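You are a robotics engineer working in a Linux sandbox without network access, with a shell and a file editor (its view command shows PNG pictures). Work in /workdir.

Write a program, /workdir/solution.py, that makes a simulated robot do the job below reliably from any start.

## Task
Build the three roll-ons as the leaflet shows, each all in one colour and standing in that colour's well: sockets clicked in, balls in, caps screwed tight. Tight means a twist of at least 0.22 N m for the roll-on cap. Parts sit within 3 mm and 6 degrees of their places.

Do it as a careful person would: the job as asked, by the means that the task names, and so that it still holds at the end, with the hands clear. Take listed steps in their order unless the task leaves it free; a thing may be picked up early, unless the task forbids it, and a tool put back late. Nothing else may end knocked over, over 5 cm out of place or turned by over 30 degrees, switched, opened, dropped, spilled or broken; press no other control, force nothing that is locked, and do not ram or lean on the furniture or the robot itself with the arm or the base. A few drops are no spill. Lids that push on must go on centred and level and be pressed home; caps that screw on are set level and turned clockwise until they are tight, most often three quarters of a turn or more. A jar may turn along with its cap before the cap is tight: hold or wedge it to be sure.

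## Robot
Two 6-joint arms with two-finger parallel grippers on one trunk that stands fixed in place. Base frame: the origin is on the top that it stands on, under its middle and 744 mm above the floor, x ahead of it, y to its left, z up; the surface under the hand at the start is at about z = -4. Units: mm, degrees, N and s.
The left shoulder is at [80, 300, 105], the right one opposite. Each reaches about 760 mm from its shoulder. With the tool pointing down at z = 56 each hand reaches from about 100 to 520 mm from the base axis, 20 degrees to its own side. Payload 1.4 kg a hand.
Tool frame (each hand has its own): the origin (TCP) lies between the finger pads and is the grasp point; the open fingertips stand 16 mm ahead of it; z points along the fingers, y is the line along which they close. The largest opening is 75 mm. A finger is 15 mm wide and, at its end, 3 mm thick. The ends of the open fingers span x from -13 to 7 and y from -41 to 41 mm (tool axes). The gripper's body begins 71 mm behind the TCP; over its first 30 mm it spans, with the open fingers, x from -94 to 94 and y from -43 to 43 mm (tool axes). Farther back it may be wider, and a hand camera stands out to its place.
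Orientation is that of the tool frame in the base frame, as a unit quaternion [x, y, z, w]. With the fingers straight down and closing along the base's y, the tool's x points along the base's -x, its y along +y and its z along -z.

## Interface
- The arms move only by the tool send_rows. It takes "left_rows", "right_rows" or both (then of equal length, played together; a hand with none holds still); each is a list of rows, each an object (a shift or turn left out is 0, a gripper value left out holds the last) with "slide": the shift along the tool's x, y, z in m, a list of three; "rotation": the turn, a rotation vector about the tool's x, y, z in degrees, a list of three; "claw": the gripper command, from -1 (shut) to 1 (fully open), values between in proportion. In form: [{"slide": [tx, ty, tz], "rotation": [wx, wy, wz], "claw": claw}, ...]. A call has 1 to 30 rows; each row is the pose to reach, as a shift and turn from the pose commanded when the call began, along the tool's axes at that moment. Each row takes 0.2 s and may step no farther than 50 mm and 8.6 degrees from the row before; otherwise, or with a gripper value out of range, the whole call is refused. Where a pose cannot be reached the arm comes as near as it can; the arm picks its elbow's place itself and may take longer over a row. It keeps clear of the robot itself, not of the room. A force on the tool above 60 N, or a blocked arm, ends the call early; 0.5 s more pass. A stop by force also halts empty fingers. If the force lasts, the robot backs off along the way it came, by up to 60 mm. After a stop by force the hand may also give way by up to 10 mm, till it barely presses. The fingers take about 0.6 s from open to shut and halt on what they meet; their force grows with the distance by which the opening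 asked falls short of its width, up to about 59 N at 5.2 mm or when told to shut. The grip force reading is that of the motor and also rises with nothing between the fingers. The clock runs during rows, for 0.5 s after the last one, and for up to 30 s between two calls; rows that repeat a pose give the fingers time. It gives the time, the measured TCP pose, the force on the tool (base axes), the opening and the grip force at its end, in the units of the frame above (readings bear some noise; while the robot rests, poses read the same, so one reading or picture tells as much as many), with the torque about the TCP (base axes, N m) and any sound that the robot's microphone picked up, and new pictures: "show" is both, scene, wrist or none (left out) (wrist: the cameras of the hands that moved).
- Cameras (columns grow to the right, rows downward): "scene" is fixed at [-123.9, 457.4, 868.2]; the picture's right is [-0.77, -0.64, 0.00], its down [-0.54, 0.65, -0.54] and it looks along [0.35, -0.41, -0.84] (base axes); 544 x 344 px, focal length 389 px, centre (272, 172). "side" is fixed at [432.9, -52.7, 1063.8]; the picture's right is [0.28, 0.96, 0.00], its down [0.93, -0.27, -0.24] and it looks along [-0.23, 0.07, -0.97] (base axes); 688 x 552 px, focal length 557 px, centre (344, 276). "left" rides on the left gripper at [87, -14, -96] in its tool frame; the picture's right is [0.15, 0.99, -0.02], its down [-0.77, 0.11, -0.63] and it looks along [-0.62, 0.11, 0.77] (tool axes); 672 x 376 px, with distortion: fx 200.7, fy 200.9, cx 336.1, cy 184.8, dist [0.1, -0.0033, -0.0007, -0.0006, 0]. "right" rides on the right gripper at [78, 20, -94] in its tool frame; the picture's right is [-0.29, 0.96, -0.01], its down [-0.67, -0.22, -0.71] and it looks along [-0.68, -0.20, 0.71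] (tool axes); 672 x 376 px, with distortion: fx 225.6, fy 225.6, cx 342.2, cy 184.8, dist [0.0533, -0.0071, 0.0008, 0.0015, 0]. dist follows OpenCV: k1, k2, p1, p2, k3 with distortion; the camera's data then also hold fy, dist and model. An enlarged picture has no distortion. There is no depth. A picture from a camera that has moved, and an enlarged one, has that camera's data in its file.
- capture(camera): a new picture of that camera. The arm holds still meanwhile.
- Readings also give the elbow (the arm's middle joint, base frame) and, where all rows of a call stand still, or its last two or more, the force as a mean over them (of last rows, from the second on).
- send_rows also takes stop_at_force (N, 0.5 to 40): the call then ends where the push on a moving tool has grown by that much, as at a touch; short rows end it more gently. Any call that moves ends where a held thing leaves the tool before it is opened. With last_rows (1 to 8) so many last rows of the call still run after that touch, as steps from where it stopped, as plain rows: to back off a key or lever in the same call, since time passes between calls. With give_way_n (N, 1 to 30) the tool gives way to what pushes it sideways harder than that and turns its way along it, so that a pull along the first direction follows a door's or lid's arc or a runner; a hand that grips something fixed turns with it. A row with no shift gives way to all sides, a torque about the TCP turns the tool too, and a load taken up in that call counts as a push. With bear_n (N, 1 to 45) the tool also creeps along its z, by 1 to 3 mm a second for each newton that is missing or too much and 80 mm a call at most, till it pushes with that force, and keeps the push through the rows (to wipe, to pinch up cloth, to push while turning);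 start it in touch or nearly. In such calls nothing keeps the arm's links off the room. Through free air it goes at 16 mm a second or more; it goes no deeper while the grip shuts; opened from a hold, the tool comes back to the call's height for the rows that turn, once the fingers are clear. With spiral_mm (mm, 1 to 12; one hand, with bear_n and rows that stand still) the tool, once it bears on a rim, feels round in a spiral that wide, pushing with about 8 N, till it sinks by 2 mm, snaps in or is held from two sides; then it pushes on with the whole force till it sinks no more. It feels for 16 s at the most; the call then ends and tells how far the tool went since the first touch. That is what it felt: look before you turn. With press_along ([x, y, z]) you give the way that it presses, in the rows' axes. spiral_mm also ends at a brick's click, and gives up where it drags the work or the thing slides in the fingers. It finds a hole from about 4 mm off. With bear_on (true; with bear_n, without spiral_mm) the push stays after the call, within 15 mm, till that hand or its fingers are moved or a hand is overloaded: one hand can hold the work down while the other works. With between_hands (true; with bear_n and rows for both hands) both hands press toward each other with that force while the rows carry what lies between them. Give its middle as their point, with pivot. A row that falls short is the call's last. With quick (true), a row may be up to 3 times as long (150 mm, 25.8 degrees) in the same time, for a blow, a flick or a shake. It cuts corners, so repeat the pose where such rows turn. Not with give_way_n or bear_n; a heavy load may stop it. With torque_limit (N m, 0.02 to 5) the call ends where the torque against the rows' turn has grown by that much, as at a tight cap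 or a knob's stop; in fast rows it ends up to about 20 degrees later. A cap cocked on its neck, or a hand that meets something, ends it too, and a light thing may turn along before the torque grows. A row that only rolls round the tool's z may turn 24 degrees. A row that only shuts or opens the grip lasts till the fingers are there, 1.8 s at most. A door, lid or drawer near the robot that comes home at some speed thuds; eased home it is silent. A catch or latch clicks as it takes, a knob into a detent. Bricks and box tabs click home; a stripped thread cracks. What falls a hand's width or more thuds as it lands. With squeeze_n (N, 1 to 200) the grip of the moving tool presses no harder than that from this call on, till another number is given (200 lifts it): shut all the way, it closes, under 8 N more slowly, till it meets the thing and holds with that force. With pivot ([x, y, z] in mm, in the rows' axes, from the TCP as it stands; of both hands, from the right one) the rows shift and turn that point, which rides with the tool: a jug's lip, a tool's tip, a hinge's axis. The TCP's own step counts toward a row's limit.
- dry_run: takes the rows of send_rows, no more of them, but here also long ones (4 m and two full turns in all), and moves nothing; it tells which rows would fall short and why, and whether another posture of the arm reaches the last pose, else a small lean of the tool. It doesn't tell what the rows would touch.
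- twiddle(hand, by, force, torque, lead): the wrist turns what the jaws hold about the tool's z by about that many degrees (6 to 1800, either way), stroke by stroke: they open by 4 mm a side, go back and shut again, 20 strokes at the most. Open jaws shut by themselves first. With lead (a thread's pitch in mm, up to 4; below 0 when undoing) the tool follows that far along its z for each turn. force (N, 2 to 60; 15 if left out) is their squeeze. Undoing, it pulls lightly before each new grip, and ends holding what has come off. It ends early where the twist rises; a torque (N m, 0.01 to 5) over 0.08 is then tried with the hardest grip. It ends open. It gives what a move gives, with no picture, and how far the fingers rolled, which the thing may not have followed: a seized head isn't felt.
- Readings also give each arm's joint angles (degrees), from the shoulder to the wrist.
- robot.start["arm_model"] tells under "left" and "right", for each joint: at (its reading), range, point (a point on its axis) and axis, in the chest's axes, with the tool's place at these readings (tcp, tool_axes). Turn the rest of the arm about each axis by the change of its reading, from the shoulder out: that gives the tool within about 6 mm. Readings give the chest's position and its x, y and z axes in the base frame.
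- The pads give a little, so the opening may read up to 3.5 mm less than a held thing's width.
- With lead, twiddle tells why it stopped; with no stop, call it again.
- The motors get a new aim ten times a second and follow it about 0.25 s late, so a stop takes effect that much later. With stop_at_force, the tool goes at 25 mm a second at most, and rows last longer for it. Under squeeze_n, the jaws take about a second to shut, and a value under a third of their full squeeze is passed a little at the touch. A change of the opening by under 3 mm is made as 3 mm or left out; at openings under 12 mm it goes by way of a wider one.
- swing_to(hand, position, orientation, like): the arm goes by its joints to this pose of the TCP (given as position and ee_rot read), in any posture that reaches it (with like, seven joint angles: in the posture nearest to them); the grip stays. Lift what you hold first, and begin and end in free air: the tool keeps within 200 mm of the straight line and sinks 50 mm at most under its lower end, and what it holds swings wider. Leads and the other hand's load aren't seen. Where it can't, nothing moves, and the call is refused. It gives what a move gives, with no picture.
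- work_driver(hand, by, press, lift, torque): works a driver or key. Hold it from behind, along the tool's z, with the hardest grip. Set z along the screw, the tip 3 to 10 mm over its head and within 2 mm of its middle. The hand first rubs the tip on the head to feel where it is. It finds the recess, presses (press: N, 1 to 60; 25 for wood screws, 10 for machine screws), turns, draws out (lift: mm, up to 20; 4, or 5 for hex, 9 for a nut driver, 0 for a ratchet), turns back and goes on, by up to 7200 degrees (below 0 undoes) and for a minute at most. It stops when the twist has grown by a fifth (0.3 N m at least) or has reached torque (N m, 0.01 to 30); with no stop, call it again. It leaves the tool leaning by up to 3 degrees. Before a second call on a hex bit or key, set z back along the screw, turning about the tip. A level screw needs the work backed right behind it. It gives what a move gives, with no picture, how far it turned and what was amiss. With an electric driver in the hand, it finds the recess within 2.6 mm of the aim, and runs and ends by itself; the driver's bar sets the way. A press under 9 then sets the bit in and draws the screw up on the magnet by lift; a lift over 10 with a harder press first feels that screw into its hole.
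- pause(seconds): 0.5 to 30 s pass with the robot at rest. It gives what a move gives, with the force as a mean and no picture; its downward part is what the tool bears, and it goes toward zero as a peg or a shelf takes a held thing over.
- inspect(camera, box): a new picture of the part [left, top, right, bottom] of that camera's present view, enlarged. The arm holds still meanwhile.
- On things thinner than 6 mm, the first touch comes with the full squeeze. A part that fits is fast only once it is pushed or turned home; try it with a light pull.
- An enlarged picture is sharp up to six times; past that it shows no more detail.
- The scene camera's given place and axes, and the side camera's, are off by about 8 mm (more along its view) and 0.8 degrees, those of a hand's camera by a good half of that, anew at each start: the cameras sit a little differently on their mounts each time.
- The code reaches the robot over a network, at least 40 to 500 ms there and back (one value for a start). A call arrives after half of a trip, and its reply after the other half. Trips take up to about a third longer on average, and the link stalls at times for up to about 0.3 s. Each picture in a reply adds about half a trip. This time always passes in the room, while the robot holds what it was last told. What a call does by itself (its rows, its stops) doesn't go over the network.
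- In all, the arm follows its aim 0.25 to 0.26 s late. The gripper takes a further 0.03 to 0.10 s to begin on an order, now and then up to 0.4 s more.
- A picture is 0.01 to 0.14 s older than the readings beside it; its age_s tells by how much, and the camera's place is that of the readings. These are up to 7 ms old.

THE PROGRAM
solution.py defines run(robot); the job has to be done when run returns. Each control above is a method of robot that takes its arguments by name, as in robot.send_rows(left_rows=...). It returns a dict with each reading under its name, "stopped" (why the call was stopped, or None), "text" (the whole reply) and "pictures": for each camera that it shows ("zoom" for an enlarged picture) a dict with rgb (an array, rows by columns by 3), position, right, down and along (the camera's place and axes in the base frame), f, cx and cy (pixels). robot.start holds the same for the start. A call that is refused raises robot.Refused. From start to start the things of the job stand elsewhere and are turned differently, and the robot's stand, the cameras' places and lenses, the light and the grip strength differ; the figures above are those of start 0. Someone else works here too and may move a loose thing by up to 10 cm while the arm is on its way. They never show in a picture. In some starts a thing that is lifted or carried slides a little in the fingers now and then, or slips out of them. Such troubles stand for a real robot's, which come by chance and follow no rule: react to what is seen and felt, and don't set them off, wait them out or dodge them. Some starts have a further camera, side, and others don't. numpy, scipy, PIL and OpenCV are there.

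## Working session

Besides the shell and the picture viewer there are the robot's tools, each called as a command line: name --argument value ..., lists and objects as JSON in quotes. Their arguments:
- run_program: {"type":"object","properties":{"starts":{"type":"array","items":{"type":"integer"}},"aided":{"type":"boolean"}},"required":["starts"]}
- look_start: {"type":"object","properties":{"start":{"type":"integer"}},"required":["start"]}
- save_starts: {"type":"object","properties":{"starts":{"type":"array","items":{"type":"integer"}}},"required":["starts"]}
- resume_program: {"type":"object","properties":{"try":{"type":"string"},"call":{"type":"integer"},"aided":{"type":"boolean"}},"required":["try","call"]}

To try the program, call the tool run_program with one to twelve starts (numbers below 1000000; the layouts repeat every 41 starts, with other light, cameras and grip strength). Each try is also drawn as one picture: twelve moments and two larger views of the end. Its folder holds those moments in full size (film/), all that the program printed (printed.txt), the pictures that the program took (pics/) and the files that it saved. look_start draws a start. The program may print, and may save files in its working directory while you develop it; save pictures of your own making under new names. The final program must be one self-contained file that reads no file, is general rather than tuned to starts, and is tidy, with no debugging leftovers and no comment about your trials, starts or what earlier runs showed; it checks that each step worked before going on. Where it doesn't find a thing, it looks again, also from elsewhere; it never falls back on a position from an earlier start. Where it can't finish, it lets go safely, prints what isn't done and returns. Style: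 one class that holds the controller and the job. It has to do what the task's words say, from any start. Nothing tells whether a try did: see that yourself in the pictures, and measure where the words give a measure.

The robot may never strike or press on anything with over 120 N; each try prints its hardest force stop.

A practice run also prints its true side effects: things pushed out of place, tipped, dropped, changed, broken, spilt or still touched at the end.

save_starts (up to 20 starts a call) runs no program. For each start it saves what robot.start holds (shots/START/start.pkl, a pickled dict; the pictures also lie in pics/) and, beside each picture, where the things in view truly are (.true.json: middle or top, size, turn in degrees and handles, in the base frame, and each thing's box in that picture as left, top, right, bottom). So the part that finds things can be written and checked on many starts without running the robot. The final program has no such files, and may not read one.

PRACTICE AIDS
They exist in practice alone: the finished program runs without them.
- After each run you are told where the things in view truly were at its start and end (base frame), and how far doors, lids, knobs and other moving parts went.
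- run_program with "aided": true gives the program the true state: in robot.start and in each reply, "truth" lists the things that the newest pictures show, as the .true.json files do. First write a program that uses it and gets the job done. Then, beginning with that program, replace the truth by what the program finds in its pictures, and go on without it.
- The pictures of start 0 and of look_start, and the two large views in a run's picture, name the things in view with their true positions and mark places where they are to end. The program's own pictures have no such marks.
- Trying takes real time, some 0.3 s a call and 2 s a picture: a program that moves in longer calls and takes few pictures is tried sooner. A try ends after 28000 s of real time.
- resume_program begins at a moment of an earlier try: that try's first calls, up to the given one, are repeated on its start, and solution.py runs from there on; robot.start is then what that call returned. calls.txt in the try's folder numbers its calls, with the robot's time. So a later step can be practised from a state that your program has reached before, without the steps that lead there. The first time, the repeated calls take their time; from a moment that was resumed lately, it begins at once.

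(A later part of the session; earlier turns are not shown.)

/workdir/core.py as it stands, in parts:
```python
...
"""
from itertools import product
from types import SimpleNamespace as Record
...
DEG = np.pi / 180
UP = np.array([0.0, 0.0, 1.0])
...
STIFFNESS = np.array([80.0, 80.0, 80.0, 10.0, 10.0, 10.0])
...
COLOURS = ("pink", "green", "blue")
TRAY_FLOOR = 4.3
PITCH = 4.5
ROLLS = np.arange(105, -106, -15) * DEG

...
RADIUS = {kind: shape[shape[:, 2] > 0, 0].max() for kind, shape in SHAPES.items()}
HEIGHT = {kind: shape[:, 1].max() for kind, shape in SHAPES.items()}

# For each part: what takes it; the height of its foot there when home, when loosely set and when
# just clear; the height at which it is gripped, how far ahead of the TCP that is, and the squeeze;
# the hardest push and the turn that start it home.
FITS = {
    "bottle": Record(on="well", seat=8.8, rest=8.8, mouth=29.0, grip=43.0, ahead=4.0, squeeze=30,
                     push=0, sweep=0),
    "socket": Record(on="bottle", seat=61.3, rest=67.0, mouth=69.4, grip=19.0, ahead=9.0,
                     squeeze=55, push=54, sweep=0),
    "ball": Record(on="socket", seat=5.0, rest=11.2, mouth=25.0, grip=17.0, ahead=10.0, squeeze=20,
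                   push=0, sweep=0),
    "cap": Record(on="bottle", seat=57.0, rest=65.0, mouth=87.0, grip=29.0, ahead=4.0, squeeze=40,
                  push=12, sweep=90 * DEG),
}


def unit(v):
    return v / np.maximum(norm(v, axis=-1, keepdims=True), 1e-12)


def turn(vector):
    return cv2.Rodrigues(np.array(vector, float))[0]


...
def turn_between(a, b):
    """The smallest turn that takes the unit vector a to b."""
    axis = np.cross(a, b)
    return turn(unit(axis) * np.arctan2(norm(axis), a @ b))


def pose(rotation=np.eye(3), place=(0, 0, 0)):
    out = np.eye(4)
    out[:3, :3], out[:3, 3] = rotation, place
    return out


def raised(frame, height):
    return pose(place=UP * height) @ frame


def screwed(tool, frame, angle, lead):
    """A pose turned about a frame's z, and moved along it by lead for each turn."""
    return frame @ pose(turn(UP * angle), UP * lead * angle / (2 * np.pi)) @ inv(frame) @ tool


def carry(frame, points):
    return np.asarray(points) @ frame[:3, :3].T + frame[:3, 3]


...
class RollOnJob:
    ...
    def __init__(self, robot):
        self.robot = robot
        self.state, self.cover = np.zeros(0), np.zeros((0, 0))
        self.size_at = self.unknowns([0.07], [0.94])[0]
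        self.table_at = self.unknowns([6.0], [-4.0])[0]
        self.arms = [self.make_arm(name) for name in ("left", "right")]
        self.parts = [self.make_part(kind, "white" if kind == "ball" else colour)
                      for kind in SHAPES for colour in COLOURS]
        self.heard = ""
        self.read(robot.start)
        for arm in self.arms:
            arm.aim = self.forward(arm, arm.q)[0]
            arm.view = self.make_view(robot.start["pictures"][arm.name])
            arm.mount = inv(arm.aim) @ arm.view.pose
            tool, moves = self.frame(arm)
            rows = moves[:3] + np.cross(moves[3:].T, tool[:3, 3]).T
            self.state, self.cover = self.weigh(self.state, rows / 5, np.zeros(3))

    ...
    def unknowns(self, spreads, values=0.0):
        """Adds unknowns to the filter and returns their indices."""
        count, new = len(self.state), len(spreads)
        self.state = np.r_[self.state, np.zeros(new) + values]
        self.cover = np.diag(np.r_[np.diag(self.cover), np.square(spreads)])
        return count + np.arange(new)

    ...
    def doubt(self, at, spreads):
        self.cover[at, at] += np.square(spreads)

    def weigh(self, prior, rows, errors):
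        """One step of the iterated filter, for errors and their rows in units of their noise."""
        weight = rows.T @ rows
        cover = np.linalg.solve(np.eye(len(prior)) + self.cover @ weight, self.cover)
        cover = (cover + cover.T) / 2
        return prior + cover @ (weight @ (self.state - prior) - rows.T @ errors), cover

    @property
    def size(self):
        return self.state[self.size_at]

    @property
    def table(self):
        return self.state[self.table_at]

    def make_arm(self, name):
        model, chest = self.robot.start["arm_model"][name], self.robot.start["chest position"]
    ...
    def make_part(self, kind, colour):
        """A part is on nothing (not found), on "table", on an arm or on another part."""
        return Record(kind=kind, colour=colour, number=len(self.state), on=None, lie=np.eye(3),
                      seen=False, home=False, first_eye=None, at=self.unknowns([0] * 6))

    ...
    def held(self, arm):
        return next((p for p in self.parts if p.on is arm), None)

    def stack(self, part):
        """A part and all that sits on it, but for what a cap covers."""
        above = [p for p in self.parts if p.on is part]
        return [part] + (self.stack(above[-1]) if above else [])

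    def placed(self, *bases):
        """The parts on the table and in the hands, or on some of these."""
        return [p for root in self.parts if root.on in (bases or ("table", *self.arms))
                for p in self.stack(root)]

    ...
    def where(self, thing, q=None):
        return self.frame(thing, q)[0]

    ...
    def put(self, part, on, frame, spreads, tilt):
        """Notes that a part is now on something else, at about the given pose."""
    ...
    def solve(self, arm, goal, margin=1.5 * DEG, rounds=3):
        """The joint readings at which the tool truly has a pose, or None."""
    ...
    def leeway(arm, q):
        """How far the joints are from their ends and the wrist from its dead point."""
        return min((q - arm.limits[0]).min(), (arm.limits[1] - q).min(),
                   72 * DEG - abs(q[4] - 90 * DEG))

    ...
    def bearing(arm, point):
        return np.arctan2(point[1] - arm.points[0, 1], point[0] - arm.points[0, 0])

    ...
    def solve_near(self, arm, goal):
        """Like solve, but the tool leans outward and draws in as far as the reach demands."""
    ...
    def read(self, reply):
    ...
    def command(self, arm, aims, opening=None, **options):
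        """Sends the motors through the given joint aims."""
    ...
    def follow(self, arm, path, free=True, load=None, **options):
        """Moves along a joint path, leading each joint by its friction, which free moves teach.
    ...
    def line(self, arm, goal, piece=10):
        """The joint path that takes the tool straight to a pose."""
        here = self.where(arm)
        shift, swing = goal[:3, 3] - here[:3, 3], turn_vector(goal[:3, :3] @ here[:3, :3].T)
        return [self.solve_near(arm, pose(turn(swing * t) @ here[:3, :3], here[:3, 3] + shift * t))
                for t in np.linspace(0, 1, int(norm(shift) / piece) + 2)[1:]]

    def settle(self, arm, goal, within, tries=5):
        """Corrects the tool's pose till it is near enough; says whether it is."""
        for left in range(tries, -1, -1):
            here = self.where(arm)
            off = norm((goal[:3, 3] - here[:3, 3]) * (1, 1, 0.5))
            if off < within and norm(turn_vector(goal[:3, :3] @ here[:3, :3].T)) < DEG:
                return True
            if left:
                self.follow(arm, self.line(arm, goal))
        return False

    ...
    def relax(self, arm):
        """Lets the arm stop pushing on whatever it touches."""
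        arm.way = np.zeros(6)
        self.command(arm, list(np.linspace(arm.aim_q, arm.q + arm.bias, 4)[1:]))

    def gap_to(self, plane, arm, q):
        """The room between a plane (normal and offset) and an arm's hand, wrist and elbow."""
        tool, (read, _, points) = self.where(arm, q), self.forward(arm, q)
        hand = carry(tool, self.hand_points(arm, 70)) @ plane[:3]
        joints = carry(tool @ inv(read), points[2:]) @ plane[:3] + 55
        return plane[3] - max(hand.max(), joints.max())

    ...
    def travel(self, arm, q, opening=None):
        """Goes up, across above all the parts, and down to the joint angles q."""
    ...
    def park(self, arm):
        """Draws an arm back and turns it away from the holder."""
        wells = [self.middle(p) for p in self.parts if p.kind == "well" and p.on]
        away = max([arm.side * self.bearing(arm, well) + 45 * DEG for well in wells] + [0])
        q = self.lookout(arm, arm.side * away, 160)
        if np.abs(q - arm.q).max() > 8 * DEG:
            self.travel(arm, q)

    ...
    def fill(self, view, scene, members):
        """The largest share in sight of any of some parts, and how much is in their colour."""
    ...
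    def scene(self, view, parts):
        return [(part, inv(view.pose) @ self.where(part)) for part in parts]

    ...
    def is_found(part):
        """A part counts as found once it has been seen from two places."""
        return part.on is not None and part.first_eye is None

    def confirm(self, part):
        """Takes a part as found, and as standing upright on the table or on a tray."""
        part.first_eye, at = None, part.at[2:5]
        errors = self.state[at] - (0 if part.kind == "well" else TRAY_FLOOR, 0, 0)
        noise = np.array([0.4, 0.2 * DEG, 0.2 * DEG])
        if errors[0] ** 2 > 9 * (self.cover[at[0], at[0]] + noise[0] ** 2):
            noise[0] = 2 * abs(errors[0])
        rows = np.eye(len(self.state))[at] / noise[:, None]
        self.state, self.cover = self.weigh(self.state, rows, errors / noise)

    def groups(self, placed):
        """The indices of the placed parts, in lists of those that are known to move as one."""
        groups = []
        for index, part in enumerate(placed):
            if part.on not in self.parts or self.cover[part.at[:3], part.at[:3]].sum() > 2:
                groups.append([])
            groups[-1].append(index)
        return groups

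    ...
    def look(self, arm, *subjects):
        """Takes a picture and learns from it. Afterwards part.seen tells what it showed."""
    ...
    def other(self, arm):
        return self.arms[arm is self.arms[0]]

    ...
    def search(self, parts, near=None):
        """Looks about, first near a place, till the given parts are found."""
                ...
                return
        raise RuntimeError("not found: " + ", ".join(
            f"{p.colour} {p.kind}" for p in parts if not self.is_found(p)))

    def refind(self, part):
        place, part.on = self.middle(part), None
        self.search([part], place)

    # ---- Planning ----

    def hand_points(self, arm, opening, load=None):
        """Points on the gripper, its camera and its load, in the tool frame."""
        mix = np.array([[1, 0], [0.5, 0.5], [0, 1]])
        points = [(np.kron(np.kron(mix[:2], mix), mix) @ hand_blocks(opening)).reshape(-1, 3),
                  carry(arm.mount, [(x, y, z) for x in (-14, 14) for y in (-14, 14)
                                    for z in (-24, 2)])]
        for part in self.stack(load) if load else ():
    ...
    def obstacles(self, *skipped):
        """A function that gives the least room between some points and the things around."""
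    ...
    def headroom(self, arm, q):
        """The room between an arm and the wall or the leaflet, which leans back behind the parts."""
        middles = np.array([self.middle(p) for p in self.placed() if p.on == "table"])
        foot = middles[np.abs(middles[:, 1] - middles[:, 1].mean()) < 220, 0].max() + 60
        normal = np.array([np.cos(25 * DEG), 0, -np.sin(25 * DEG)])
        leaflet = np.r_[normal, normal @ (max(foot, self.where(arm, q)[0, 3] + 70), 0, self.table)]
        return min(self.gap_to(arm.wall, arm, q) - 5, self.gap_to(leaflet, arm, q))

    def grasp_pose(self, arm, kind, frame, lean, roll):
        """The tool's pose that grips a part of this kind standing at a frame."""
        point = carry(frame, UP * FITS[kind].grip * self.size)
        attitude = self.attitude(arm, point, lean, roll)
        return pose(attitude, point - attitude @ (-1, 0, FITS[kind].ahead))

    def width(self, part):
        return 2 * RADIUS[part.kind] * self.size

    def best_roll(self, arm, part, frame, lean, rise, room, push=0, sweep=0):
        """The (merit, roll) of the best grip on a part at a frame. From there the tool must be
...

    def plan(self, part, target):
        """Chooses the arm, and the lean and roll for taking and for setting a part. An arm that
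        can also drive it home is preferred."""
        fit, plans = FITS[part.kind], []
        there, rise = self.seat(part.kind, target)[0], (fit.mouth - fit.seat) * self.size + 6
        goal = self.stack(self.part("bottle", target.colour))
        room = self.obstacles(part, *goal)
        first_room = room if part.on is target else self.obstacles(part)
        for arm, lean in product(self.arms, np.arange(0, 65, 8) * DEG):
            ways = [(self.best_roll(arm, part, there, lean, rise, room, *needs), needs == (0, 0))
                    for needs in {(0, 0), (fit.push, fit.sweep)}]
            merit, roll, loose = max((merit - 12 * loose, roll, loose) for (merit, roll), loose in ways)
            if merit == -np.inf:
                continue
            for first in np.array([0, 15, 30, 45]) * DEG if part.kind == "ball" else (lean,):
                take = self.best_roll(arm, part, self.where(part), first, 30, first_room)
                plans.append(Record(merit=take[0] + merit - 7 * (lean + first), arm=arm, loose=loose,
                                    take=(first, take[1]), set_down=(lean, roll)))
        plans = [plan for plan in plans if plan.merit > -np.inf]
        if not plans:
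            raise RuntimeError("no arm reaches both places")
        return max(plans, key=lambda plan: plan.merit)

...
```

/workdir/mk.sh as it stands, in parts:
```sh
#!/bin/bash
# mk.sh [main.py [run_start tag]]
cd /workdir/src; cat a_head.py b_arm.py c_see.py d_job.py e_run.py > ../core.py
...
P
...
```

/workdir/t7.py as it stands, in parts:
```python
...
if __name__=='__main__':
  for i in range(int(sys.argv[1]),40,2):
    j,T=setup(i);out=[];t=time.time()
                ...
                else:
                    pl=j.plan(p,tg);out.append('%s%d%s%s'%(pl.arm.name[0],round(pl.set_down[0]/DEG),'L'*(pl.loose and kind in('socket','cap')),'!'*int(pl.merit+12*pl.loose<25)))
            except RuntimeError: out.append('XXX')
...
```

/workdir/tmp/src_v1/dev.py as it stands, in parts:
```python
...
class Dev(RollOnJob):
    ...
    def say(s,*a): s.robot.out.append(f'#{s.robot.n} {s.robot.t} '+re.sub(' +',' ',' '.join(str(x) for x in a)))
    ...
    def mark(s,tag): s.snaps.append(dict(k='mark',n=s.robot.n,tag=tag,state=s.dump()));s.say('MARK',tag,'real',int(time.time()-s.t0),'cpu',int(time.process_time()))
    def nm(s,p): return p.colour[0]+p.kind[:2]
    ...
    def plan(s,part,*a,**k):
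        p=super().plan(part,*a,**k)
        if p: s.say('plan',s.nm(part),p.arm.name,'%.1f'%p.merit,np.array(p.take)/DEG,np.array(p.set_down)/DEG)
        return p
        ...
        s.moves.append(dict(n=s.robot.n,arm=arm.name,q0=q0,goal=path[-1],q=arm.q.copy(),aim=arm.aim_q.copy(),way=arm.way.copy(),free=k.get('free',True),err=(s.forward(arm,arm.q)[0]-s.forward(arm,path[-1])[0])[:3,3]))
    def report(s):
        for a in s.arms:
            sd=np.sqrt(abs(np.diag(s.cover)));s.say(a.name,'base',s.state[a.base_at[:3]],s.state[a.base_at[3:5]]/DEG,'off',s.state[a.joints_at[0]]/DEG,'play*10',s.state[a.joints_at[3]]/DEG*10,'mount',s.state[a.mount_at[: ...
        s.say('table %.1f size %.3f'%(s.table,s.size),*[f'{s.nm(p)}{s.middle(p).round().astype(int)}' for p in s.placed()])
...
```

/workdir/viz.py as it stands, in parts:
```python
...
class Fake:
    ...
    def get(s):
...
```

```bash
cd /workdir && python3 - <<'E'
p='src/a_head.py';s=open(p).read()
a=s.index("# For each part: what takes it");b=s.index("def unit(")
s=s[:a]+'''# For each part: what takes it; the height of its foot there when home, when loosely set and when
# just clear, and how well it must be centred; the height at which it is gripped, how far ahead of
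# the TCP that is, and the squeeze; the hardest push and the turn that it gets in that grip.
FITS = {
    "bottle": Record(on="well", seat=8.8, rest=8.8, mouth=29.0, within=0.9,
                     grip=43.0, ahead=4.0, squeeze=40, push=0, sweep=0),
    "socket": Record(on="bottle", seat=61.3, rest=67.0, mouth=69.4, within=0.7,
                     grip=19.0, ahead=9.0, squeeze=55, push=54, sweep=0),
    "ball": Record(on="socket", seat=5.0, rest=11.2, mouth=25.0, within=1.5,
                   grip=17.0, ahead=10.0, squeeze=20, push=0, sweep=0),
    "cap": Record(on="bottle", seat=57.0, rest=64.7, mouth=87.0, within=0.9,
                  grip=29.0, ahead=4.0, squeeze=40, push=12, sweep=60 * DEG),
}


'''+s[b:]
s=s.replace("PITCH = 4.5\n","PITCH = 4.0\nTIGHT = 0.42\n").replace("from itertools","from collections import Counter\nfrom itertools")
s=s.replace('''def screwed(''','''def backed(tool, distance):
    return tool @ pose(place=-UP * distance)


def screwed(''')
open(p,'w').write(s)

p='src/b_arm.py';s=open(p).read()
s=s.replace('''        return [self.solve_near(arm, pose(turn(swing * t) @ here[:3, :3], here[:3, 3] + shift * t))
                for t in np.linspace(0, 1, int(norm(shift) / piece) + 2)[1:]]
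''','''        count = int(max(norm(shift) / piece, norm(swing) / (5.5 * DEG)))
        return [self.solve_near(arm, pose(turn(swing * t) @ here[:3, :3], here[:3, 3] + shift * t))
                for t in np.linspace(0, 1, count + 2)[1:]]
''')
s=s.replace("seen=False, home=False, first_eye=None, at=self.unknowns([0] * 6))","seen=False, first_eye=None, last_place=None, plan=None, threaded=False,\n                      home=False, at=self.unknowns([0] * 6))")
s=s.replace('''        self.heard = ""
''','''        self.heard, self.vacant = "", []
''')
s=s.replace('''    @property
    def size''','''    def pin(self, at, noise, values=0.0):
        """Weighs in that some unknowns have the given values."""
        rows = np.eye(len(self.state))[at] / np.c_[noise]
        self.state, self.cover = self.weigh(self.state, rows, (self.state[at] - values) / noise)

    @property
    def size''')
s=s.replace("def settle(self, arm, goal, within, tries=5)","def settle(self, arm, goal, within, tries=3)")
open(p,'w').write(s)

p='src/c_see.py';s=open(p).read()
a=s.index("        part.first_eye, at = None");b=s.index("    def groups(")
s=s[:a]+'''        part.first_eye, at = None, part.at[2]
        floor = 0 if part.kind == "well" else TRAY_FLOOR
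        error = abs(self.state[at] - floor)
        noise = 0.4 if error ** 2 < 9 * (self.cover[at, at] + 0.16) else 2 * error
        self.pin(part.at[2:5], [noise, 0.2 * DEG, 0.2 * DEG], (floor, 0, 0))

'''+s[b:]
open(p,'w').write(s)

p='src/d_job.py';s=open(p).read()
a=s.index("    def refind(");b=s.index("    # ---- Planning")
s=s[:a]+'''    def lose(self, part):
        part.last_place, part.on, part.home = self.middle(part), None, False

'''+s[b:]
a=s.index("    def grasp_pose(");b=s.index("    def width(")
s=s[:a]+'''    def grip_on(self, kind, lean, roll):
        """The tool's pose that grips a part, in the part's frame."""
        attitude = turn(UP * roll) @ turn((0, np.pi - lean, 0))
        fit = FITS[kind]
        return pose(attitude, UP * fit.grip * self.size - attitude @ (-1, 0, fit.ahead))

    def grasp_pose(self, arm, kind, frame, lean, roll):
        """The tool's pose that grips a part standing at a frame."""
        height = UP * FITS[kind].grip * self.size
        foot = carry(frame, height) - height
        return pose(turn(UP * self.bearing(arm, foot)), foot) @ self.grip_on(kind, lean, roll)

'''+s[b:]
a=s.index("    def plan(")
s=s[:a]+'''    def best_setting(self, arm, part, colour, lean, loose):
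        """The (merit, roll) for setting a part in its place, loosely or to drive it home."""
        fit, kind, there = FITS[part.kind], part.kind, self.where(self.part("well", colour))
        while kind != "well":
            there, kind = raised(there, FITS[kind].seat * self.size), FITS[kind].on
        room = self.obstacles(part, *self.stack(self.part("bottle", colour)))
        return self.best_roll(arm, part, there, lean, (fit.mouth - fit.seat) * self.size + 6, room,
                              *(() if loose else (fit.push, fit.sweep)))

    def plan(self, part, target):
        """Chooses the arm and the grip for a part. Where that grip cannot also drive it home,
        the part is to be set loosely and taken anew."""
        room = self.obstacles(part, *self.stack(self.part("bottle", target.colour)) * (part.on is target))
        ways = [True] if part.threaded else [False]
        if FITS[part.kind].push and part.on is not target:
            ways.append(True)
        best = Record(merit=-np.inf)
        for loose, lean, arm in product(ways, np.arange(0, 65, 8) * DEG, self.arms):
            merit = -7 * lean - 12 * lean ** 2 - 12 * loose
            if merit + 2 * BEST_MERIT > best.merit:
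                merit += self.best_setting(arm, part, target.colour, lean, loose)[0]
            for first in np.array([0, 15, 30, 45]) * DEG if part.kind == "ball" else (lean,):
                if merit + BEST_MERIT - 7 * first > best.merit:
                    taking, roll = self.best_roll(arm, part, self.where(part), first, 30, room)
                    if merit + taking - 7 * first > best.merit:
                        best = Record(merit=merit + taking - 7 * first, arm=arm, take=(first, roll),
                                      lean=lean, loose=loose, target=target)
        if best.merit == -np.inf:
            raise RuntimeError("no arm reaches both places")
        return best

    def meeting(self, arm, bottle):
        """Where one hand best offers a roll-on to the other, and that one's grip on the bottle."""
        helper, side = self.other(arm), arm.side
        axis = turn(UP * side * 30 * DEG) @ (0, side * np.cos(18 * DEG), np.sin(18 * DEG))
        across = unit(np.cross(axis, UP))
        hold = pose(turn(UP * -side * 45 * DEG) @ turn((0, -70 * DEG, 0)), UP * 24 * self.size)
        grips = [(arm, self.grip_on("cap", 0, roll * DEG)) for roll in (-75, 0, 75)]
        grips += [(arm, inv(self.where(bottle)) @ self.where(arm)),
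                  (helper, hold), (helper, backed(hold, 60))]
        best = -np.inf, None
        for y in range(-160, 161, 20):
            frame = pose(np.c_[np.cross(across, axis), across, axis], (360, y, self.table + 235))
            qs = [(hand, self.solve(hand, frame @ grip, rounds=1)) for hand, grip in grips]
            if all(q is not None for _, q in qs):
                merit = min(min(self.leeway(hand, q) / DEG, 160 - q[2] / DEG,
                                self.gap_to(hand.wall, hand, q) / 2) for hand, q in qs)
                if merit > best[0]:
                    best = merit, frame
        if best[1] is None:
            raise RuntimeError("the hands cannot meet")
        return best[1], hold

    def ball_press(self, ball):
        """The arm and the tool's pose in which the fingertips best straddle a ball's top."""
        centre, room = self.middle(ball), self.obstacles(ball, ball.on)
        arms = sorted(self.arms, key=lambda arm: norm(centre - arm.points[0]))
        for lean, arm, roll in product(np.arange(0, 41, 4) * DEG, arms, (90 * DEG, -90 * DEG)):
            tool = backed(pose(self.attitude(arm, centre, lean, 0) @ turn(UP * roll), centre),
                          16 + 13 * self.size)
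            low, high = self.solve(arm, tool), self.solve(arm, raised(tool, 8))
            if (low is not None and high is not None and self.headroom(arm, low) > 0
                    and room(carry(tool, self.hand_points(arm, 22))) > 8
                    and self.leeway(arm, low + self.push(arm, low, centre, -UP * 45)) > DEG):
                return arm, tool
        raise RuntimeError("no arm can press on it")

    # ---- Handling ----

    def close_on(self, arm, part, goal):
        """Brings the open fingers round a part, to the pose that goal() gives, and shuts them."""
        expected = self.middle(part)
        self.follow(arm, self.line(arm, goal()))
        self.check_place(arm, part, expected, *self.stack(part.on if part.threaded else part))
        self.settle(arm, goal(), 1.3)
        if norm((goal() - self.where(arm))[:3, 3]) > 4:
            raise RuntimeError("the fingers did not get round it")
        local = inv(self.where(arm)) @ self.where(part)
        self.grip(arm, 0, squeeze_n=FITS[part.kind].squeeze)
        if not -6 < arm.opening - self.width(part) < 3:
            raise RuntimeError("the grip missed it")
        local[1, 3] -= carry(local, UP * FITS[part.kind].grip * self.size)[1]
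        return self.where(arm) @ local

    def check_place(self, arm, part, expected, *subjects):
        """Looks, and makes sure that a part is still where it was expected."""
        self.look(arm, *subjects)
        if not part.seen:
            self.follow(arm, self.line(arm, backed(self.where(arm), 25)))
            self.look(arm)
            if not part.seen:
                self.miss(part)
        if norm(self.middle(part) - expected) > 9:
            raise RuntimeError("something has been moved")

    def miss(self, part):
        """Gives up the place of an unseen part, or that of the lowest unseen part under it."""
        while part.on in self.parts and not part.on.seen:
            part = part.on
        if part.on not in self.arms:
            self.lose(part)
        raise RuntimeError(f"the {part.colour} {part.kind} is not to be seen")

    def check_hold(self, arm):
        if arm.opening < self.width(self.held(arm)) - 9:
            raise RuntimeError("it slipped out")

    def take(self, part):
        """Grips a part as planned and lifts it."""
        def grasp():
            return self.grasp_pose(arm, part.kind, self.where(part), *part.plan.take)
        arm, clear = part.plan.arm, (HEIGHT[part.kind] - FITS[part.kind].grip) * self.size + 28
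        self.park(self.other(arm))
        self.travel(arm, self.solve_near(arm, raised(grasp(), clear)), self.width(part) + 18)
        self.check_place(arm, part, self.middle(part))
        self.settle(arm, raised(grasp(), clear - 4), 3.5, 2)
        frame = self.close_on(arm, part, grasp)
        if part.on == "table":
            self.vacant.append((part.kind, self.where(part)))
        self.put(part, arm, frame, (1.5, 1.5, 1.5), 3)
        if part.threaded:
            self.lift_roll_on(arm, part)
        else:
            self.follow(arm, self.line(arm, raised(self.where(arm), 25)))
            self.check_hold(arm)
            self.look(arm, part)

    def fitting_pose(self, arm, part, target, height, attitude):
        """The tool's pose, in about an attitude, that has its part a height over its seat."""
        local = inv(self.where(arm)) @ self.where(part)
        seat, point = self.seat(part.kind, target)[0], UP * RADIUS["ball"] * self.size
        if part.kind != "ball":
            attitude = turn_between(attitude @ local[:3, 2], UP) @ attitude
        return pose(attitude, seat[:3, 3] + point + UP * height - attitude @ carry(local, point))

    def offset(self, part, target):
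        """Where a part's foot is from its seat, in the seat's axes, and its tilt."""
        frame = inv(self.seat(part.kind, target)[0]) @ self.where(part)
        if part.kind == "ball":
            centre = UP * RADIUS["ball"] * self.size
            return carry(frame, centre) - centre, 0.0
        return frame[:3, 3], np.arccos(min(frame[2, 2], 1))

    def line_up(self, arm, part, target):
        """Brings the held part just over the part that takes it. Gives the tool's attitude."""
        fit, well, handle = FITS[part.kind], self.part("well", target.colour), self.stack(part)[-1]
        mouth, expected = (fit.mouth - fit.seat) * self.size, self.middle(well)
        merit, roll = self.best_setting(arm, handle, well.colour, handle.plan.lean,
                                        handle.plan.loose or handle.threaded)
        if merit == -np.inf:
            self.put_back(arm)
            raise RuntimeError("its place is out of reach in this grip")
        attitude = self.attitude(arm, expected, handle.plan.lean, roll)
        self.park(self.other(arm))
        self.travel(arm, self.solve_near(arm, self.fitting_pose(arm, part, target, mouth + 16, attitude)))
        self.doubt(part.at, (1.5, 0.2, 1.5, DEG, 3 * DEG, DEG))
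        for attempt in range(6):
            self.check_hold(arm)
            self.check_place(arm, well, expected, *self.stack(part), *self.stack(well))
            off, tilt = self.offset(part, target)
            if attempt and norm(off[:2]) < fit.within + 0.15 * (attempt - 1) and tilt < 1.5 * DEG:
                break
            goal = self.fitting_pose(arm, part, target, mouth + 4, attitude)
            self.follow(arm, self.line(arm, goal))
            self.settle(arm, goal, fit.within)
        return attitude

    def push(self, arm, q, point, force):
        """The joint offsets by which the tool exerts a force at a point."""
        tool, axes, points = self.forward(arm, q + self.state[arm.joints_at[0]])
        error = self.where(arm, q) @ inv(tool)
        axes, points = axes @ error[:3, :3].T, carry(error, points)
        return np.cross(axes, point - points) @ force / 1000 / STIFFNESS

    def bear(self, arm, q, point, forces):
        """Aims at the joint angles q and presses down at a point, ever harder, till it snaps."""
        self.heard = ""
        for force in forces:
            aim = q + arm.bias + self.push(arm, q, point, -UP * force)
            self.command(arm, list(np.linspace(arm.aim_q, aim, 4)[1:]))
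            if "snap" in self.heard:
                break

    def release(self, arm, retreat):
        """Stops pushing, opens the fingers and moves the tool to the pose retreat(tool)."""
        self.relax(arm)
        self.grip(arm, arm.opening + 16)
        self.follow(arm, self.line(arm, retreat(self.where(arm))))

    def check_seat(self, arm, part):
        """Looks at how a part sits on what takes it, and notes whether it is home."""
        self.check_place(arm, part, self.middle(part), part, part.on)
        off, tilt = self.offset(part, part.on)
        if norm(off[:2]) > 3 or tilt > 6 * DEG:
            raise RuntimeError("it sits askew")
        self.pin(part.at[[0, 1, 3, 4]], [0.3, 0.3, 0.4 * DEG, 0.4 * DEG])
        if part.kind != "cap" and self.offset(part, part.on)[0][2] < 2.6:
            part.home = True
            self.pin(part.at[2:3], [0.3])

    def set_down(self, arm, part, target):
        """Sets the held part on what takes it and, if its grip allows, drives it on."""
        fit, attitude = FITS[part.kind], self.line_up(arm, part, target)
        height = 15 if part.kind == "ball" else (fit.rest - fit.seat) * self.size - 3
        self.follow(arm, self.line(arm, self.fitting_pose(arm, part, target, height, attitude), 4),
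                    free=False)
        self.check_hold(arm)
        if self.offset(part, target)[0][2] > height + 9:
            raise RuntimeError("it does not go on")
        rest = (fit.rest - fit.seat) * self.size
        if part.kind == "cap" and not part.plan.loose:
            self.twist(arm, self.where(target), -fit.sweep - 10 * DEG, PITCH, free=False,
                       load=(self.middle(part), -UP * fit.push))
            self.relax(arm)
            self.lift_roll_on(arm, part)
            return
        if part.kind == "socket" and not part.plan.loose:
            q = self.solve_near(arm, self.fitting_pose(arm, part, target, 0, attitude))
            self.bear(arm, q, self.middle(part), np.r_[10, 20, 28:fit.push + 1:6.5])
            rest *= "snap" not in self.heard
        self.put(part, target, raised(self.seat(part.kind, target)[0], rest), (2, 2, 4), 4)
        self.release(arm, lambda tool: raised(tool, 45))
        self.check_seat(arm, part)

    def put_back(self, arm):
        """Sets the held part down where a part was taken from."""
        part = self.held(arm)
        handle, room, best = self.stack(part)[-1], self.obstacles(), Record(merit=-np.inf)
        rise = (inv(self.where(part)) @ self.where(handle))[2, 3]
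        for kind, frame in self.vacant:
            if (kind == "ball") == (part.kind == "ball") and all(
                    norm((self.middle(p) - frame[:3, 3])[:2]) > 52 * self.size
                    for p in self.placed("table")):
                merit, roll = self.best_roll(arm, handle, raised(frame, rise), handle.plan.take[0],
                                             20, room)
                if merit > best.merit:
                    best = Record(merit=merit, roll=roll, place=frame[:3, 3])
        if best.merit == -np.inf:
            raise RuntimeError("there is no room to put it down")
        attitude = self.attitude(arm, best.place, handle.plan.take[0], best.roll)
        goal = pose(place=best.place - UP * self.table) @ self.fitting_pose(arm, part, "table", 0, attitude)
        self.travel(arm, self.solve_near(arm, raised(goal, 12)))
        self.follow(arm, self.line(arm, raised(goal, -2), 4), free=False)
        self.put(part, "table", pose(place=best.place), (3, 3, 0.5), 0.3)
        self.release(arm, lambda tool: raised(tool, 45))

    def press_ball(self, ball):
        """Presses a ball into its socket with the fingertips."""
        arm, tool = self.ball_press(ball)
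        tool = pose(place=-self.middle(ball)) @ tool

        def above(height):
            return pose(place=self.middle(ball) + UP * height) @ tool
        self.park(self.other(arm))
        self.travel(arm, self.solve_near(arm, above(16)))
        self.grip(arm, 22 * self.size, squeeze_n=200)
        for forces in ((8, 17, 26), (12, 26, 36, 45)):
            for height in (6, 4):
                self.check_place(arm, ball, self.middle(ball), ball, ball.on)
                self.settle(arm, above(height), 1.0)
            self.follow(arm, self.line(arm, above(-2), 4), free=False)
            self.bear(arm, self.solve_near(arm, above(-5)), self.middle(ball), forces)
            self.put(ball, ball.on, raised(self.seat("ball", ball.on)[0], 2), (2, 2, 4), 0)
            self.relax(arm)
            self.follow(arm, self.line(arm, above(18)))
            self.check_seat(arm, ball)
            if ball.home:
                return
        raise RuntimeError("it does not go in")

    # ---- Screwing ----

    def twist(self, arm, frame, angle, lead, **options):
        """Screws the tool along a frame's z, by an angle or as far as it can. Gives the angle."""
        tool, path, done = self.where(arm), [], 0.0
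        for step in np.linspace(0, angle, int(abs(angle) / (5.5 * DEG)) + 2)[1:]:
            q = self.solve(arm, screwed(tool, frame, step, lead))
            if q is None or abs(q[5]) > 112 * DEG:
                break
            path, done = path + [q], step
        if path:
            self.follow(arm, path, **options)
        return done

    def lift_roll_on(self, arm, cap):
        """Lifts a cap that is started on its thread, and makes sure that the bottle comes too."""
        bottle, frame = self.part("bottle", cap.colour), self.where(cap)
        base, stood, home = bottle.on, self.where(bottle), bottle.home
        forward = unit(np.cross(self.where(arm)[:3, 1], frame[:3, 2]))
        frame[:3, :2] = np.c_[forward, np.cross(frame[:3, 2], forward)]
        height = FITS["cap"].seat if cap.home else FITS["cap"].rest - 1
        self.put(bottle, arm, backed(frame, height * self.size), (1.5, 1.5, 1.5), 2)
        self.put(cap, bottle, frame, (0.2, 0.2, 1), 0.3)
        cap.threaded, bottle.home = True, False
        for rise in (32, 15):
            self.follow(arm, self.line(arm, raised(self.where(arm), rise), 6), free=False)
            self.check_hold(arm)
            view = self.look(arm, bottle, cap)
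            if bottle.seen and self.fill(view, self.scene(view, [bottle, cap]), [0])[1] > 0.8:
                return
        self.put(cap, arm, self.where(cap), (1.5, 1.5, 1.5), 3)
        self.put(bottle, base, stood, (0.5, 0.5, 0.5), 0.5)
        cap.threaded, bottle.home = False, home
        raise RuntimeError("the thread has not caught")

    def hand_over(self, arm, bottle):
        """Lets the other hand grip the bottle of a roll-on that is held by its cap."""
        helper, (frame, hold) = self.other(arm), self.meeting(arm, bottle)
        self.park(helper)
        self.travel(arm, self.solve_near(arm, frame @ inv(self.where(bottle)) @ self.where(arm)))
        self.doubt(bottle.at, (1.5, 0.2, 1.5, DEG, 3 * DEG, DEG))
        self.check_hold(arm)
        self.look(arm, *self.stack(bottle))
        self.travel(helper, self.solve_near(helper, backed(self.where(bottle) @ hold, 60)), 72)
        self.look(helper, *self.stack(bottle))
        self.settle(helper, backed(self.where(bottle) @ hold, 55), 5, 1)
        self.close_on(helper, bottle, lambda: self.where(bottle) @ hold)
        self.put(bottle, helper, self.where(bottle), (1, 1, 1), 2)

    def regrip(self, arm, cap, lean, roll):
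        """Takes a new grip on the cap of the roll-on that the other hand holds."""
        def rolled():
            local = inv(self.where(cap)) @ self.where(arm)
            return np.arctan2(-local[0, 1], local[1, 1])
        self.relax(arm)
        self.grip(arm, self.width(cap) + 20)
        self.doubt(cap.on.at, (1.5, 0.5, 1.5, DEG, 3 * DEG, DEG))
        if not self.settle(arm, self.where(cap) @ self.grip_on("cap", 0, rolled()), 5, 0):
            self.look(arm, cap.on, cap)
            self.follow(arm, self.line(arm, self.where(cap) @ self.grip_on("cap", 0, rolled())))
        self.twist(arm, self.where(cap), roll - rolled(), 0)
        grip = self.grip_on("cap", lean, rolled())
        self.check_hold(cap.on.on)
        self.close_on(arm, cap, lambda: self.where(cap) @ grip)

    def twist_between(self, arm, bottle):
        """The twist on the cap, as the mean of what both arms feel."""
        axis, middle = self.where(bottle)[:3, 2], self.middle(bottle)
        felt = [(hand.torque + np.cross(self.where(hand)[:3, 3] - middle, hand.force) / 1000) @ axis
                for hand in (arm, self.other(arm))]
        return (felt[0] - felt[1]) / 2

    def tighten(self, arm, cap):
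        """Screws a cap down in strokes, and the last bit by small steps till it is tight."""
        bottle, idle = cap.on, 0.15
        for _ in range(6):
            self.doubt(cap.at[2], 1.0)
            self.look(bottle.on, bottle, cap)
            left = max(self.offset(cap, bottle)[0][2] / PITCH * 2 * np.pi, 0)
            self.regrip(arm, cap, 0, min(left / 2 + 40 * DEG, 130 * DEG))
            if left > 45 * DEG:
                turned = self.twist(arm, self.where(bottle), 35 * DEG - left, PITCH, free=False,
                                    torque_limit=TIGHT)
                self.state[cap.at[2]] += turned / (2 * np.pi) * PITCH
                idle = min(abs(self.twist_between(arm, bottle)), 0.3)
                if left + turned > 45 * DEG:
                    continue
            while self.twist(arm, self.where(bottle), -4 * DEG, 0, free=False):
                if self.twist_between(arm, bottle) > idle + TIGHT:
                    self.doubt(cap.at[2], 1.0)
                    self.look(bottle.on, bottle, cap)
                    if self.offset(cap, bottle)[0][2] > 2:
                        raise RuntimeError("the cap has jammed short of its seat")
                    cap.home = True
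                    return
        raise RuntimeError("the cap does not get tight")

    def finish(self, cap):
        """A bottle spins in its well, so the other hand holds it while its cap is screwed tight.
        Then the roll-on goes back into the well."""
        arm, bottle = cap.plan.arm, cap.on
        if not cap.home:
            if bottle.on is arm:
                self.hand_over(arm, bottle)
            self.tighten(arm, cap)
        self.take_back(cap)
        self.set_down(arm, bottle, self.part("well", cap.colour))

    def take_back(self, cap):
        arm, bottle = cap.plan.arm, cap.on
        if bottle.on is not arm:
            self.regrip(arm, cap, cap.plan.lean, 0)
            self.put(bottle, arm, self.where(bottle), (1, 1, 1), 2)
            self.release(self.other(arm), lambda tool: backed(tool, 60))

    # ---- The job ----

    def subject(self, kind, colour):
        """The part for a step. Any ball will do that is not in another socket."""
        if kind != "ball":
            return self.part(kind, colour)
        socket = self.part("socket", colour)
        return max((p for p in self.parts if p.kind == "ball"
                    and (p.on is socket or p.on not in self.parts)),
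                   key=lambda p: (p.on is socket, p.on in self.arms, self.is_found(p)))

    def advance(self, kind, colour):
        """Does the next thing that a step needs, from whatever state it is in."""
        part, target = self.subject(kind, colour), self.part(FITS[kind].on, colour)
        bottle, cap = self.part("bottle", colour), self.part("cap", colour)
        if cap.threaded:
            part, target = cap, bottle
        for needed in (self.part("well", colour), bottle, part):
            if not self.is_found(needed):
                self.search([needed], needed.last_place)
        if part.kind == "ball" and part.on is target:
            self.press_ball(part)
            return
        if (bottle if cap.threaded else part).on not in self.arms:
            part.plan = self.plan(part, target)
            self.take(part)
        if not cap.threaded:
            self.set_down(part.on, part, target)
        if cap.threaded:
            self.finish(cap)

    def recover(self):
        """After a mishap: notes what has left the fingers, and frees the hands that are empty."""
        for arm in self.arms:
            part = self.held(arm)
            if part and arm.opening < self.width(part) - 9:
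                self.lose(part)
            if self.held(arm):
                self.relax(arm)
            elif any(norm(self.middle(p) - self.where(arm)[:3, 3]) < 45 for p in self.placed()):
                retreat = backed if self.held(self.other(arm)) else raised
                self.release(arm, lambda tool: retreat(tool, 45))

    def empty_hands(self):
        for arm in self.arms:
            if self.held(arm):
                handle = self.stack(self.held(arm))[-1]
                if handle.threaded:
                    self.take_back(handle)
                self.put_back(handle.plan.arm)

    def attempt(self, action, *arguments):
        """Runs an action and gives what went wrong, if anything did."""
        try:
            action(*arguments)
        except (RuntimeError, self.robot.Refused) as trouble:
            return str(trouble)
        return None

    def run(self):
        steps, tries, troubles = list(product(FITS, COLOURS)), Counter(), {}
        self.attempt(self.survey)
        while True:
            undone = [step for step in steps if not self.subject(*step).home]
            stuck = {colour for kind, colour in undone if tries[kind, colour] >= 7}
            step = next((step for step in undone if step[1] not in stuck), None)
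            if step is None:
                break
            tries[step] += 1
            troubles[step] = self.attempt(self.advance, *step)
            if troubles[step]:
                self.attempt(self.recover)
                if tries[step] >= 7:
                    self.attempt(self.empty_hands)
        for arm in self.arms:
            self.attempt(self.park, arm)
        for kind, colour in undone:
            print(f"Not done: the {kind} of the {colour} roll-on.", troubles.get((kind, colour)) or "")
'''
open(p,'w').write(s)
p='src/a_head.py';s=open(p).read()
s=s.replace("TIGHT = 0.42\n","TIGHT = 0.42\nBEST_MERIT = 34\n");open(p,'w').write(s)

p='src/dev.py';s=open(p).read()
s=s.replace("np.array(p.take)/DEG,np.array(p.set_down)/DEG)","np.array(p.take)/DEG,'lean %d'%round(p.lean/DEG),'LOOSE'*p.loose)")
s=s.replace("    def report(s):",'''    def attempt(s,action,*a):
        if action.__name__=='advance': s.mark(a[1][0]+a[0][:2])
        t=super().attempt(action,*a)
        if t: s.say('ERR',action.__name__,t)
        if action.__name__=='survey': s.report()
        return t
    def twist_between(s,arm,b):
        t=super().twist_between(arm,b);s.say('  tq %.2f'%t);return t
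    def twist(s,arm,f,angle,*a,**k):
        d=super().twist(arm,f,angle,*a,**k)
        if abs(angle)>5*DEG: s.say('  twist %d of %d'%(d/DEG,angle/DEG),arm.force)
        return d
    def bear(s,arm,q,p,forces):
        t0=s.where(arm);super().bear(arm,q,p,forces);s.say('  bear',arm.name[0],arm.force,'moved',(s.where(arm)-t0)[:3,3],'w',arm.opening)
    def ball_press(s,b):
        a,t=super().ball_press(b);s.say('press',a.name,'lean %d'%(np.arccos(min(1,-t[2,2]))/DEG+.5));return a,t
    def close_on(s,arm,part,goal):
        f=super().close_on(arm,part,goal);s.say('  grip',s.nm(part),'%.1f'%(arm.opening-s.width(part)));return f
    def report(s):''')
open(p,'w').write(s)
E
cat > src/m0.py <<'E'
def main(s):
    s.run();s.report();s.say('DONE' if all(p.home for p in s.parts[3:]) else 'NOT DONE')
E
./mk.sh m0.py; python3 -m pyflakes core.py 2>&1 | head; sed -i "s/pl.set_down\[0\]/pl.lean/; s/range(int(sys.argv\[1\]),40,2)/map(int,sys.argv[1:])/" t7.py;  OMP_NUM_THREADS=1 python3 t7.py 2 5 22 28 37
```

```text
python3.13: No module named pyflakes
2 l32 l24 r8 | r40 l24 l8 | r0 r8 r16 | r48 r8 r16 | [678.0] 14s
5 l16 r0 r8 | l24 l8 l0 | r0 r8 r16 | l24 l16 r24 | [641.0] 10s
22 l8 r24 r40 | l8 l8 l8 | r16 r24 l16 | l16 l24 r40L | [661.0] 12s
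28 l0 l0 r24 | l0 l8 l24 | l8 r32 r24 | l8 l32 r40 | [658.0] 9s
37 r40 l0 l8 | l8 l8 l8 | l16 r24 r16 | l40 r32 l8 | [656.0] 12s
```

```bash
cd /workdir && sed -i 's/height = 15 if part.kind == "ball"/height = 12 if part.kind == "ball"/' src/d_job.py && ./mk.sh m0.py && cat > o.sh <<'E'
#!/bin/bash
# o.sh runglob : short digest
for d in runs/$1*; do echo "== $d"; grep -E "ERR|TEXT|Trace|Error|DONE|plan|press|bear|MARK end|UNSEEN|File" $d/out.txt | grep -v "heard: snap$" | sed -E 's/look ([lr]) f[0-9]+ [^U]*/look \1 /; s/ \| \[.*//' | cut -c1-${2:-150}; done
E
chmod +x o.sh
```

```text
(no output)
```

run_program --starts '[1,28]' --aided true

```text
start 1: the program ran to its end; ended at 1270 s after 812 calls; force stops 0; side effects: none; picture: runs/021_start1/film.png
truly, at the start (base frame, mm): marble holder middle [356.0, 54.0, 4.0], turned -154.0 degrees; roll-on bottle middle [392.0, 252.0, 25.0], turned -160.0 degrees; roller ball middle [307.0, -166.0, 9.0], turned 3.0 degrees; roll-on bottle middle [377.0, 374.0, 25.0], turned 115.0 degrees; roller ball middle [315.0, -249.0, 9.0], turned -144.0 degrees; roll-on bottle middle [350.0, 457.0, 25.0], turned 90.0 degrees; roller ball middle [341.0, -313.0, 9.0], turned 6.0 degrees; ball socket middle [265.0, 360.0, 6.0], turned 37.0 degrees; roll-on cap middle [433.0, -304.0, 16.0], turned -54.0 degrees; ball socket middle [225.0, 452.0, 6.0], turned -7.0 degrees; roll-on cap middle [442.0, -237.0, 16.0], turned -12.0 degrees; ball socket middle [270.0, 276.0, 6.0], turned -67.0 degrees; roll-on cap middle [422.0, -179.0, 16.0], turned 106.0 degrees; parts tray middle [376.0, -243.0, -2.0], turned -85.0 degrees; parts tray middle [313.0, 361.0, -2.0], turned -89.0 degrees; roll-on set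 leaflet middle [597.0, 79.0, 123.0], turned -85.0 degrees
truly, at the end (base frame, mm): marble holder middle [355.0, 54.0, 4.0], turned -154.0 degrees; roll-on bottle middle [433.0, -299.0, 25.0], turned 145.0 degrees; roller ball middle [434.0, -299.0, 67.0], turned -1.0 degrees; roll-on bottle middle [355.0, 54.0, 29.0], turned 116.0 degrees; roller ball middle [355.0, 54.0, 71.0], turned -97.0 degrees; roll-on bottle middle [292.0, 22.0, 29.0], turned -2.0 degrees; roller ball middle [292.0, 22.0, 71.0], turned 62.0 degrees; roll-on cap middle [433.0, -299.0, 66.0], turned 127.0 degrees; ball socket middle [355.0, 54.0, 63.0], turned -95.0 degrees; roll-on cap middle [442.0, -237.0, 16.0], turned -12.0 degrees; ball socket middle [292.0, 22.0, 63.0], turned -110.0 degrees; roll-on cap middle [422.0, -179.0, 16.0], turned 106.0 degrees; parts tray middle [313.0, 361.0, -2.0], turned -89.0 degrees; parts tray middle [376.0, -243.0, -2.0], turned -85.0 degrees; roll-on set leaflet middle [597.0, 79.0, 123.0], turned -85.0 degrees
Not done: the bottle of the pink roll-on. the pink well is not to be seen
Not done: the ball of the green roll-on. the green well is not to be seen
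Not done: the ball of the blue roll-on. the arm fell short
Not done: the cap of the green roll-on. 
Not done: the cap of the blue roll-on.

start 28: the program ran to its end; ended at 1123 s after 612 calls; force stops 0; side effects: none; picture: runs/021_start28/film.png
truly, at the start (base frame, mm): marble holder middle [445.0, 60.0, 9.0], turned -55.0 degrees; roll-on bottle middle [373.0, 247.0, 32.0], turned -145.0 degrees; roller ball middle [241.0, -233.0, 15.0], turned -124.0 degrees; roll-on bottle middle [411.0, -325.0, 32.0], turned -111.0 degrees; roller ball middle [279.0, -287.0, 15.0], turned -159.0 degrees; roll-on bottle middle [375.0, 416.0, 32.0], turned -166.0 degrees; roller ball middle [303.0, -364.0, 15.0], turned -166.0 degrees; ball socket middle [222.0, 299.0, 11.0], turned -17.0 degrees; roll-on cap middle [382.0, -158.0, 21.0], turned -106.0 degrees; ball socket middle [229.0, 385.0, 11.0], turned 54.0 degrees; roll-on cap middle [359.0, 352.0, 21.0], turned -35.0 degrees; ball socket middle [211.0, 244.0, 11.0], turned -87.0 degrees; roll-on cap middle [414.0, -225.0, 21.0], turned -172.0 degrees; parts tray middle [339.0, -269.0, 2.0], turned -73.0 degrees; parts tray middle [293.0, 330.0, 2.0], turned -86.0 degrees; roll-on set leaflet middle [658.0, 75.0, 127.0], turned -88.0 degrees
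truly, at the end (base frame, mm): marble holder middle [449.0, 64.0, 9.0], turned -52.0 degrees; roll-on bottle middle [403.0, 124.0, 36.0], turned -160.0 degrees; roller ball middle [242.0, -233.0, 15.0], turned -124.0 degrees; roll-on bottle middle [450.0, 63.0, 36.0], turned -60.0 degrees; roller ball middle [403.0, 124.0, 84.0], turned -112.0 degrees; roll-on bottle middle [449.0, -328.0, 32.0], turned 71.0 degrees; roller ball middle [303.0, -364.0, 15.0], turned -166.0 degrees; ball socket middle [403.0, 124.0, 73.0], turned -101.0 degrees; roll-on cap middle [382.0, -159.0, 21.0], turned -106.0 degrees; ball socket middle [229.0, 385.0, 11.0], turned 54.0 degrees; roll-on cap middle [359.0, 352.0, 21.0], turned -35.0 degrees; ball socket middle [448.0, -328.0, 70.0], turned -167.0 degrees; roll-on cap middle [415.0, -225.0, 21.0], turned -172.0 degrees; parts tray middle [340.0, -269.0, 2.0], turned -73.0 degrees
Not done: the socket of the green roll-on. the arm fell short
Not done: the socket of the blue roll-on. not found: blue well
Not done: the ball of the pink roll-on. the arm fell short
Not done: the ball of the green roll-on. 
Not done: the ball of the blue roll-on. 
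Not done: the cap of the pink roll-on. 
Not done: the cap of the green roll-on. 
Not done: the cap of the blue roll-on.
```

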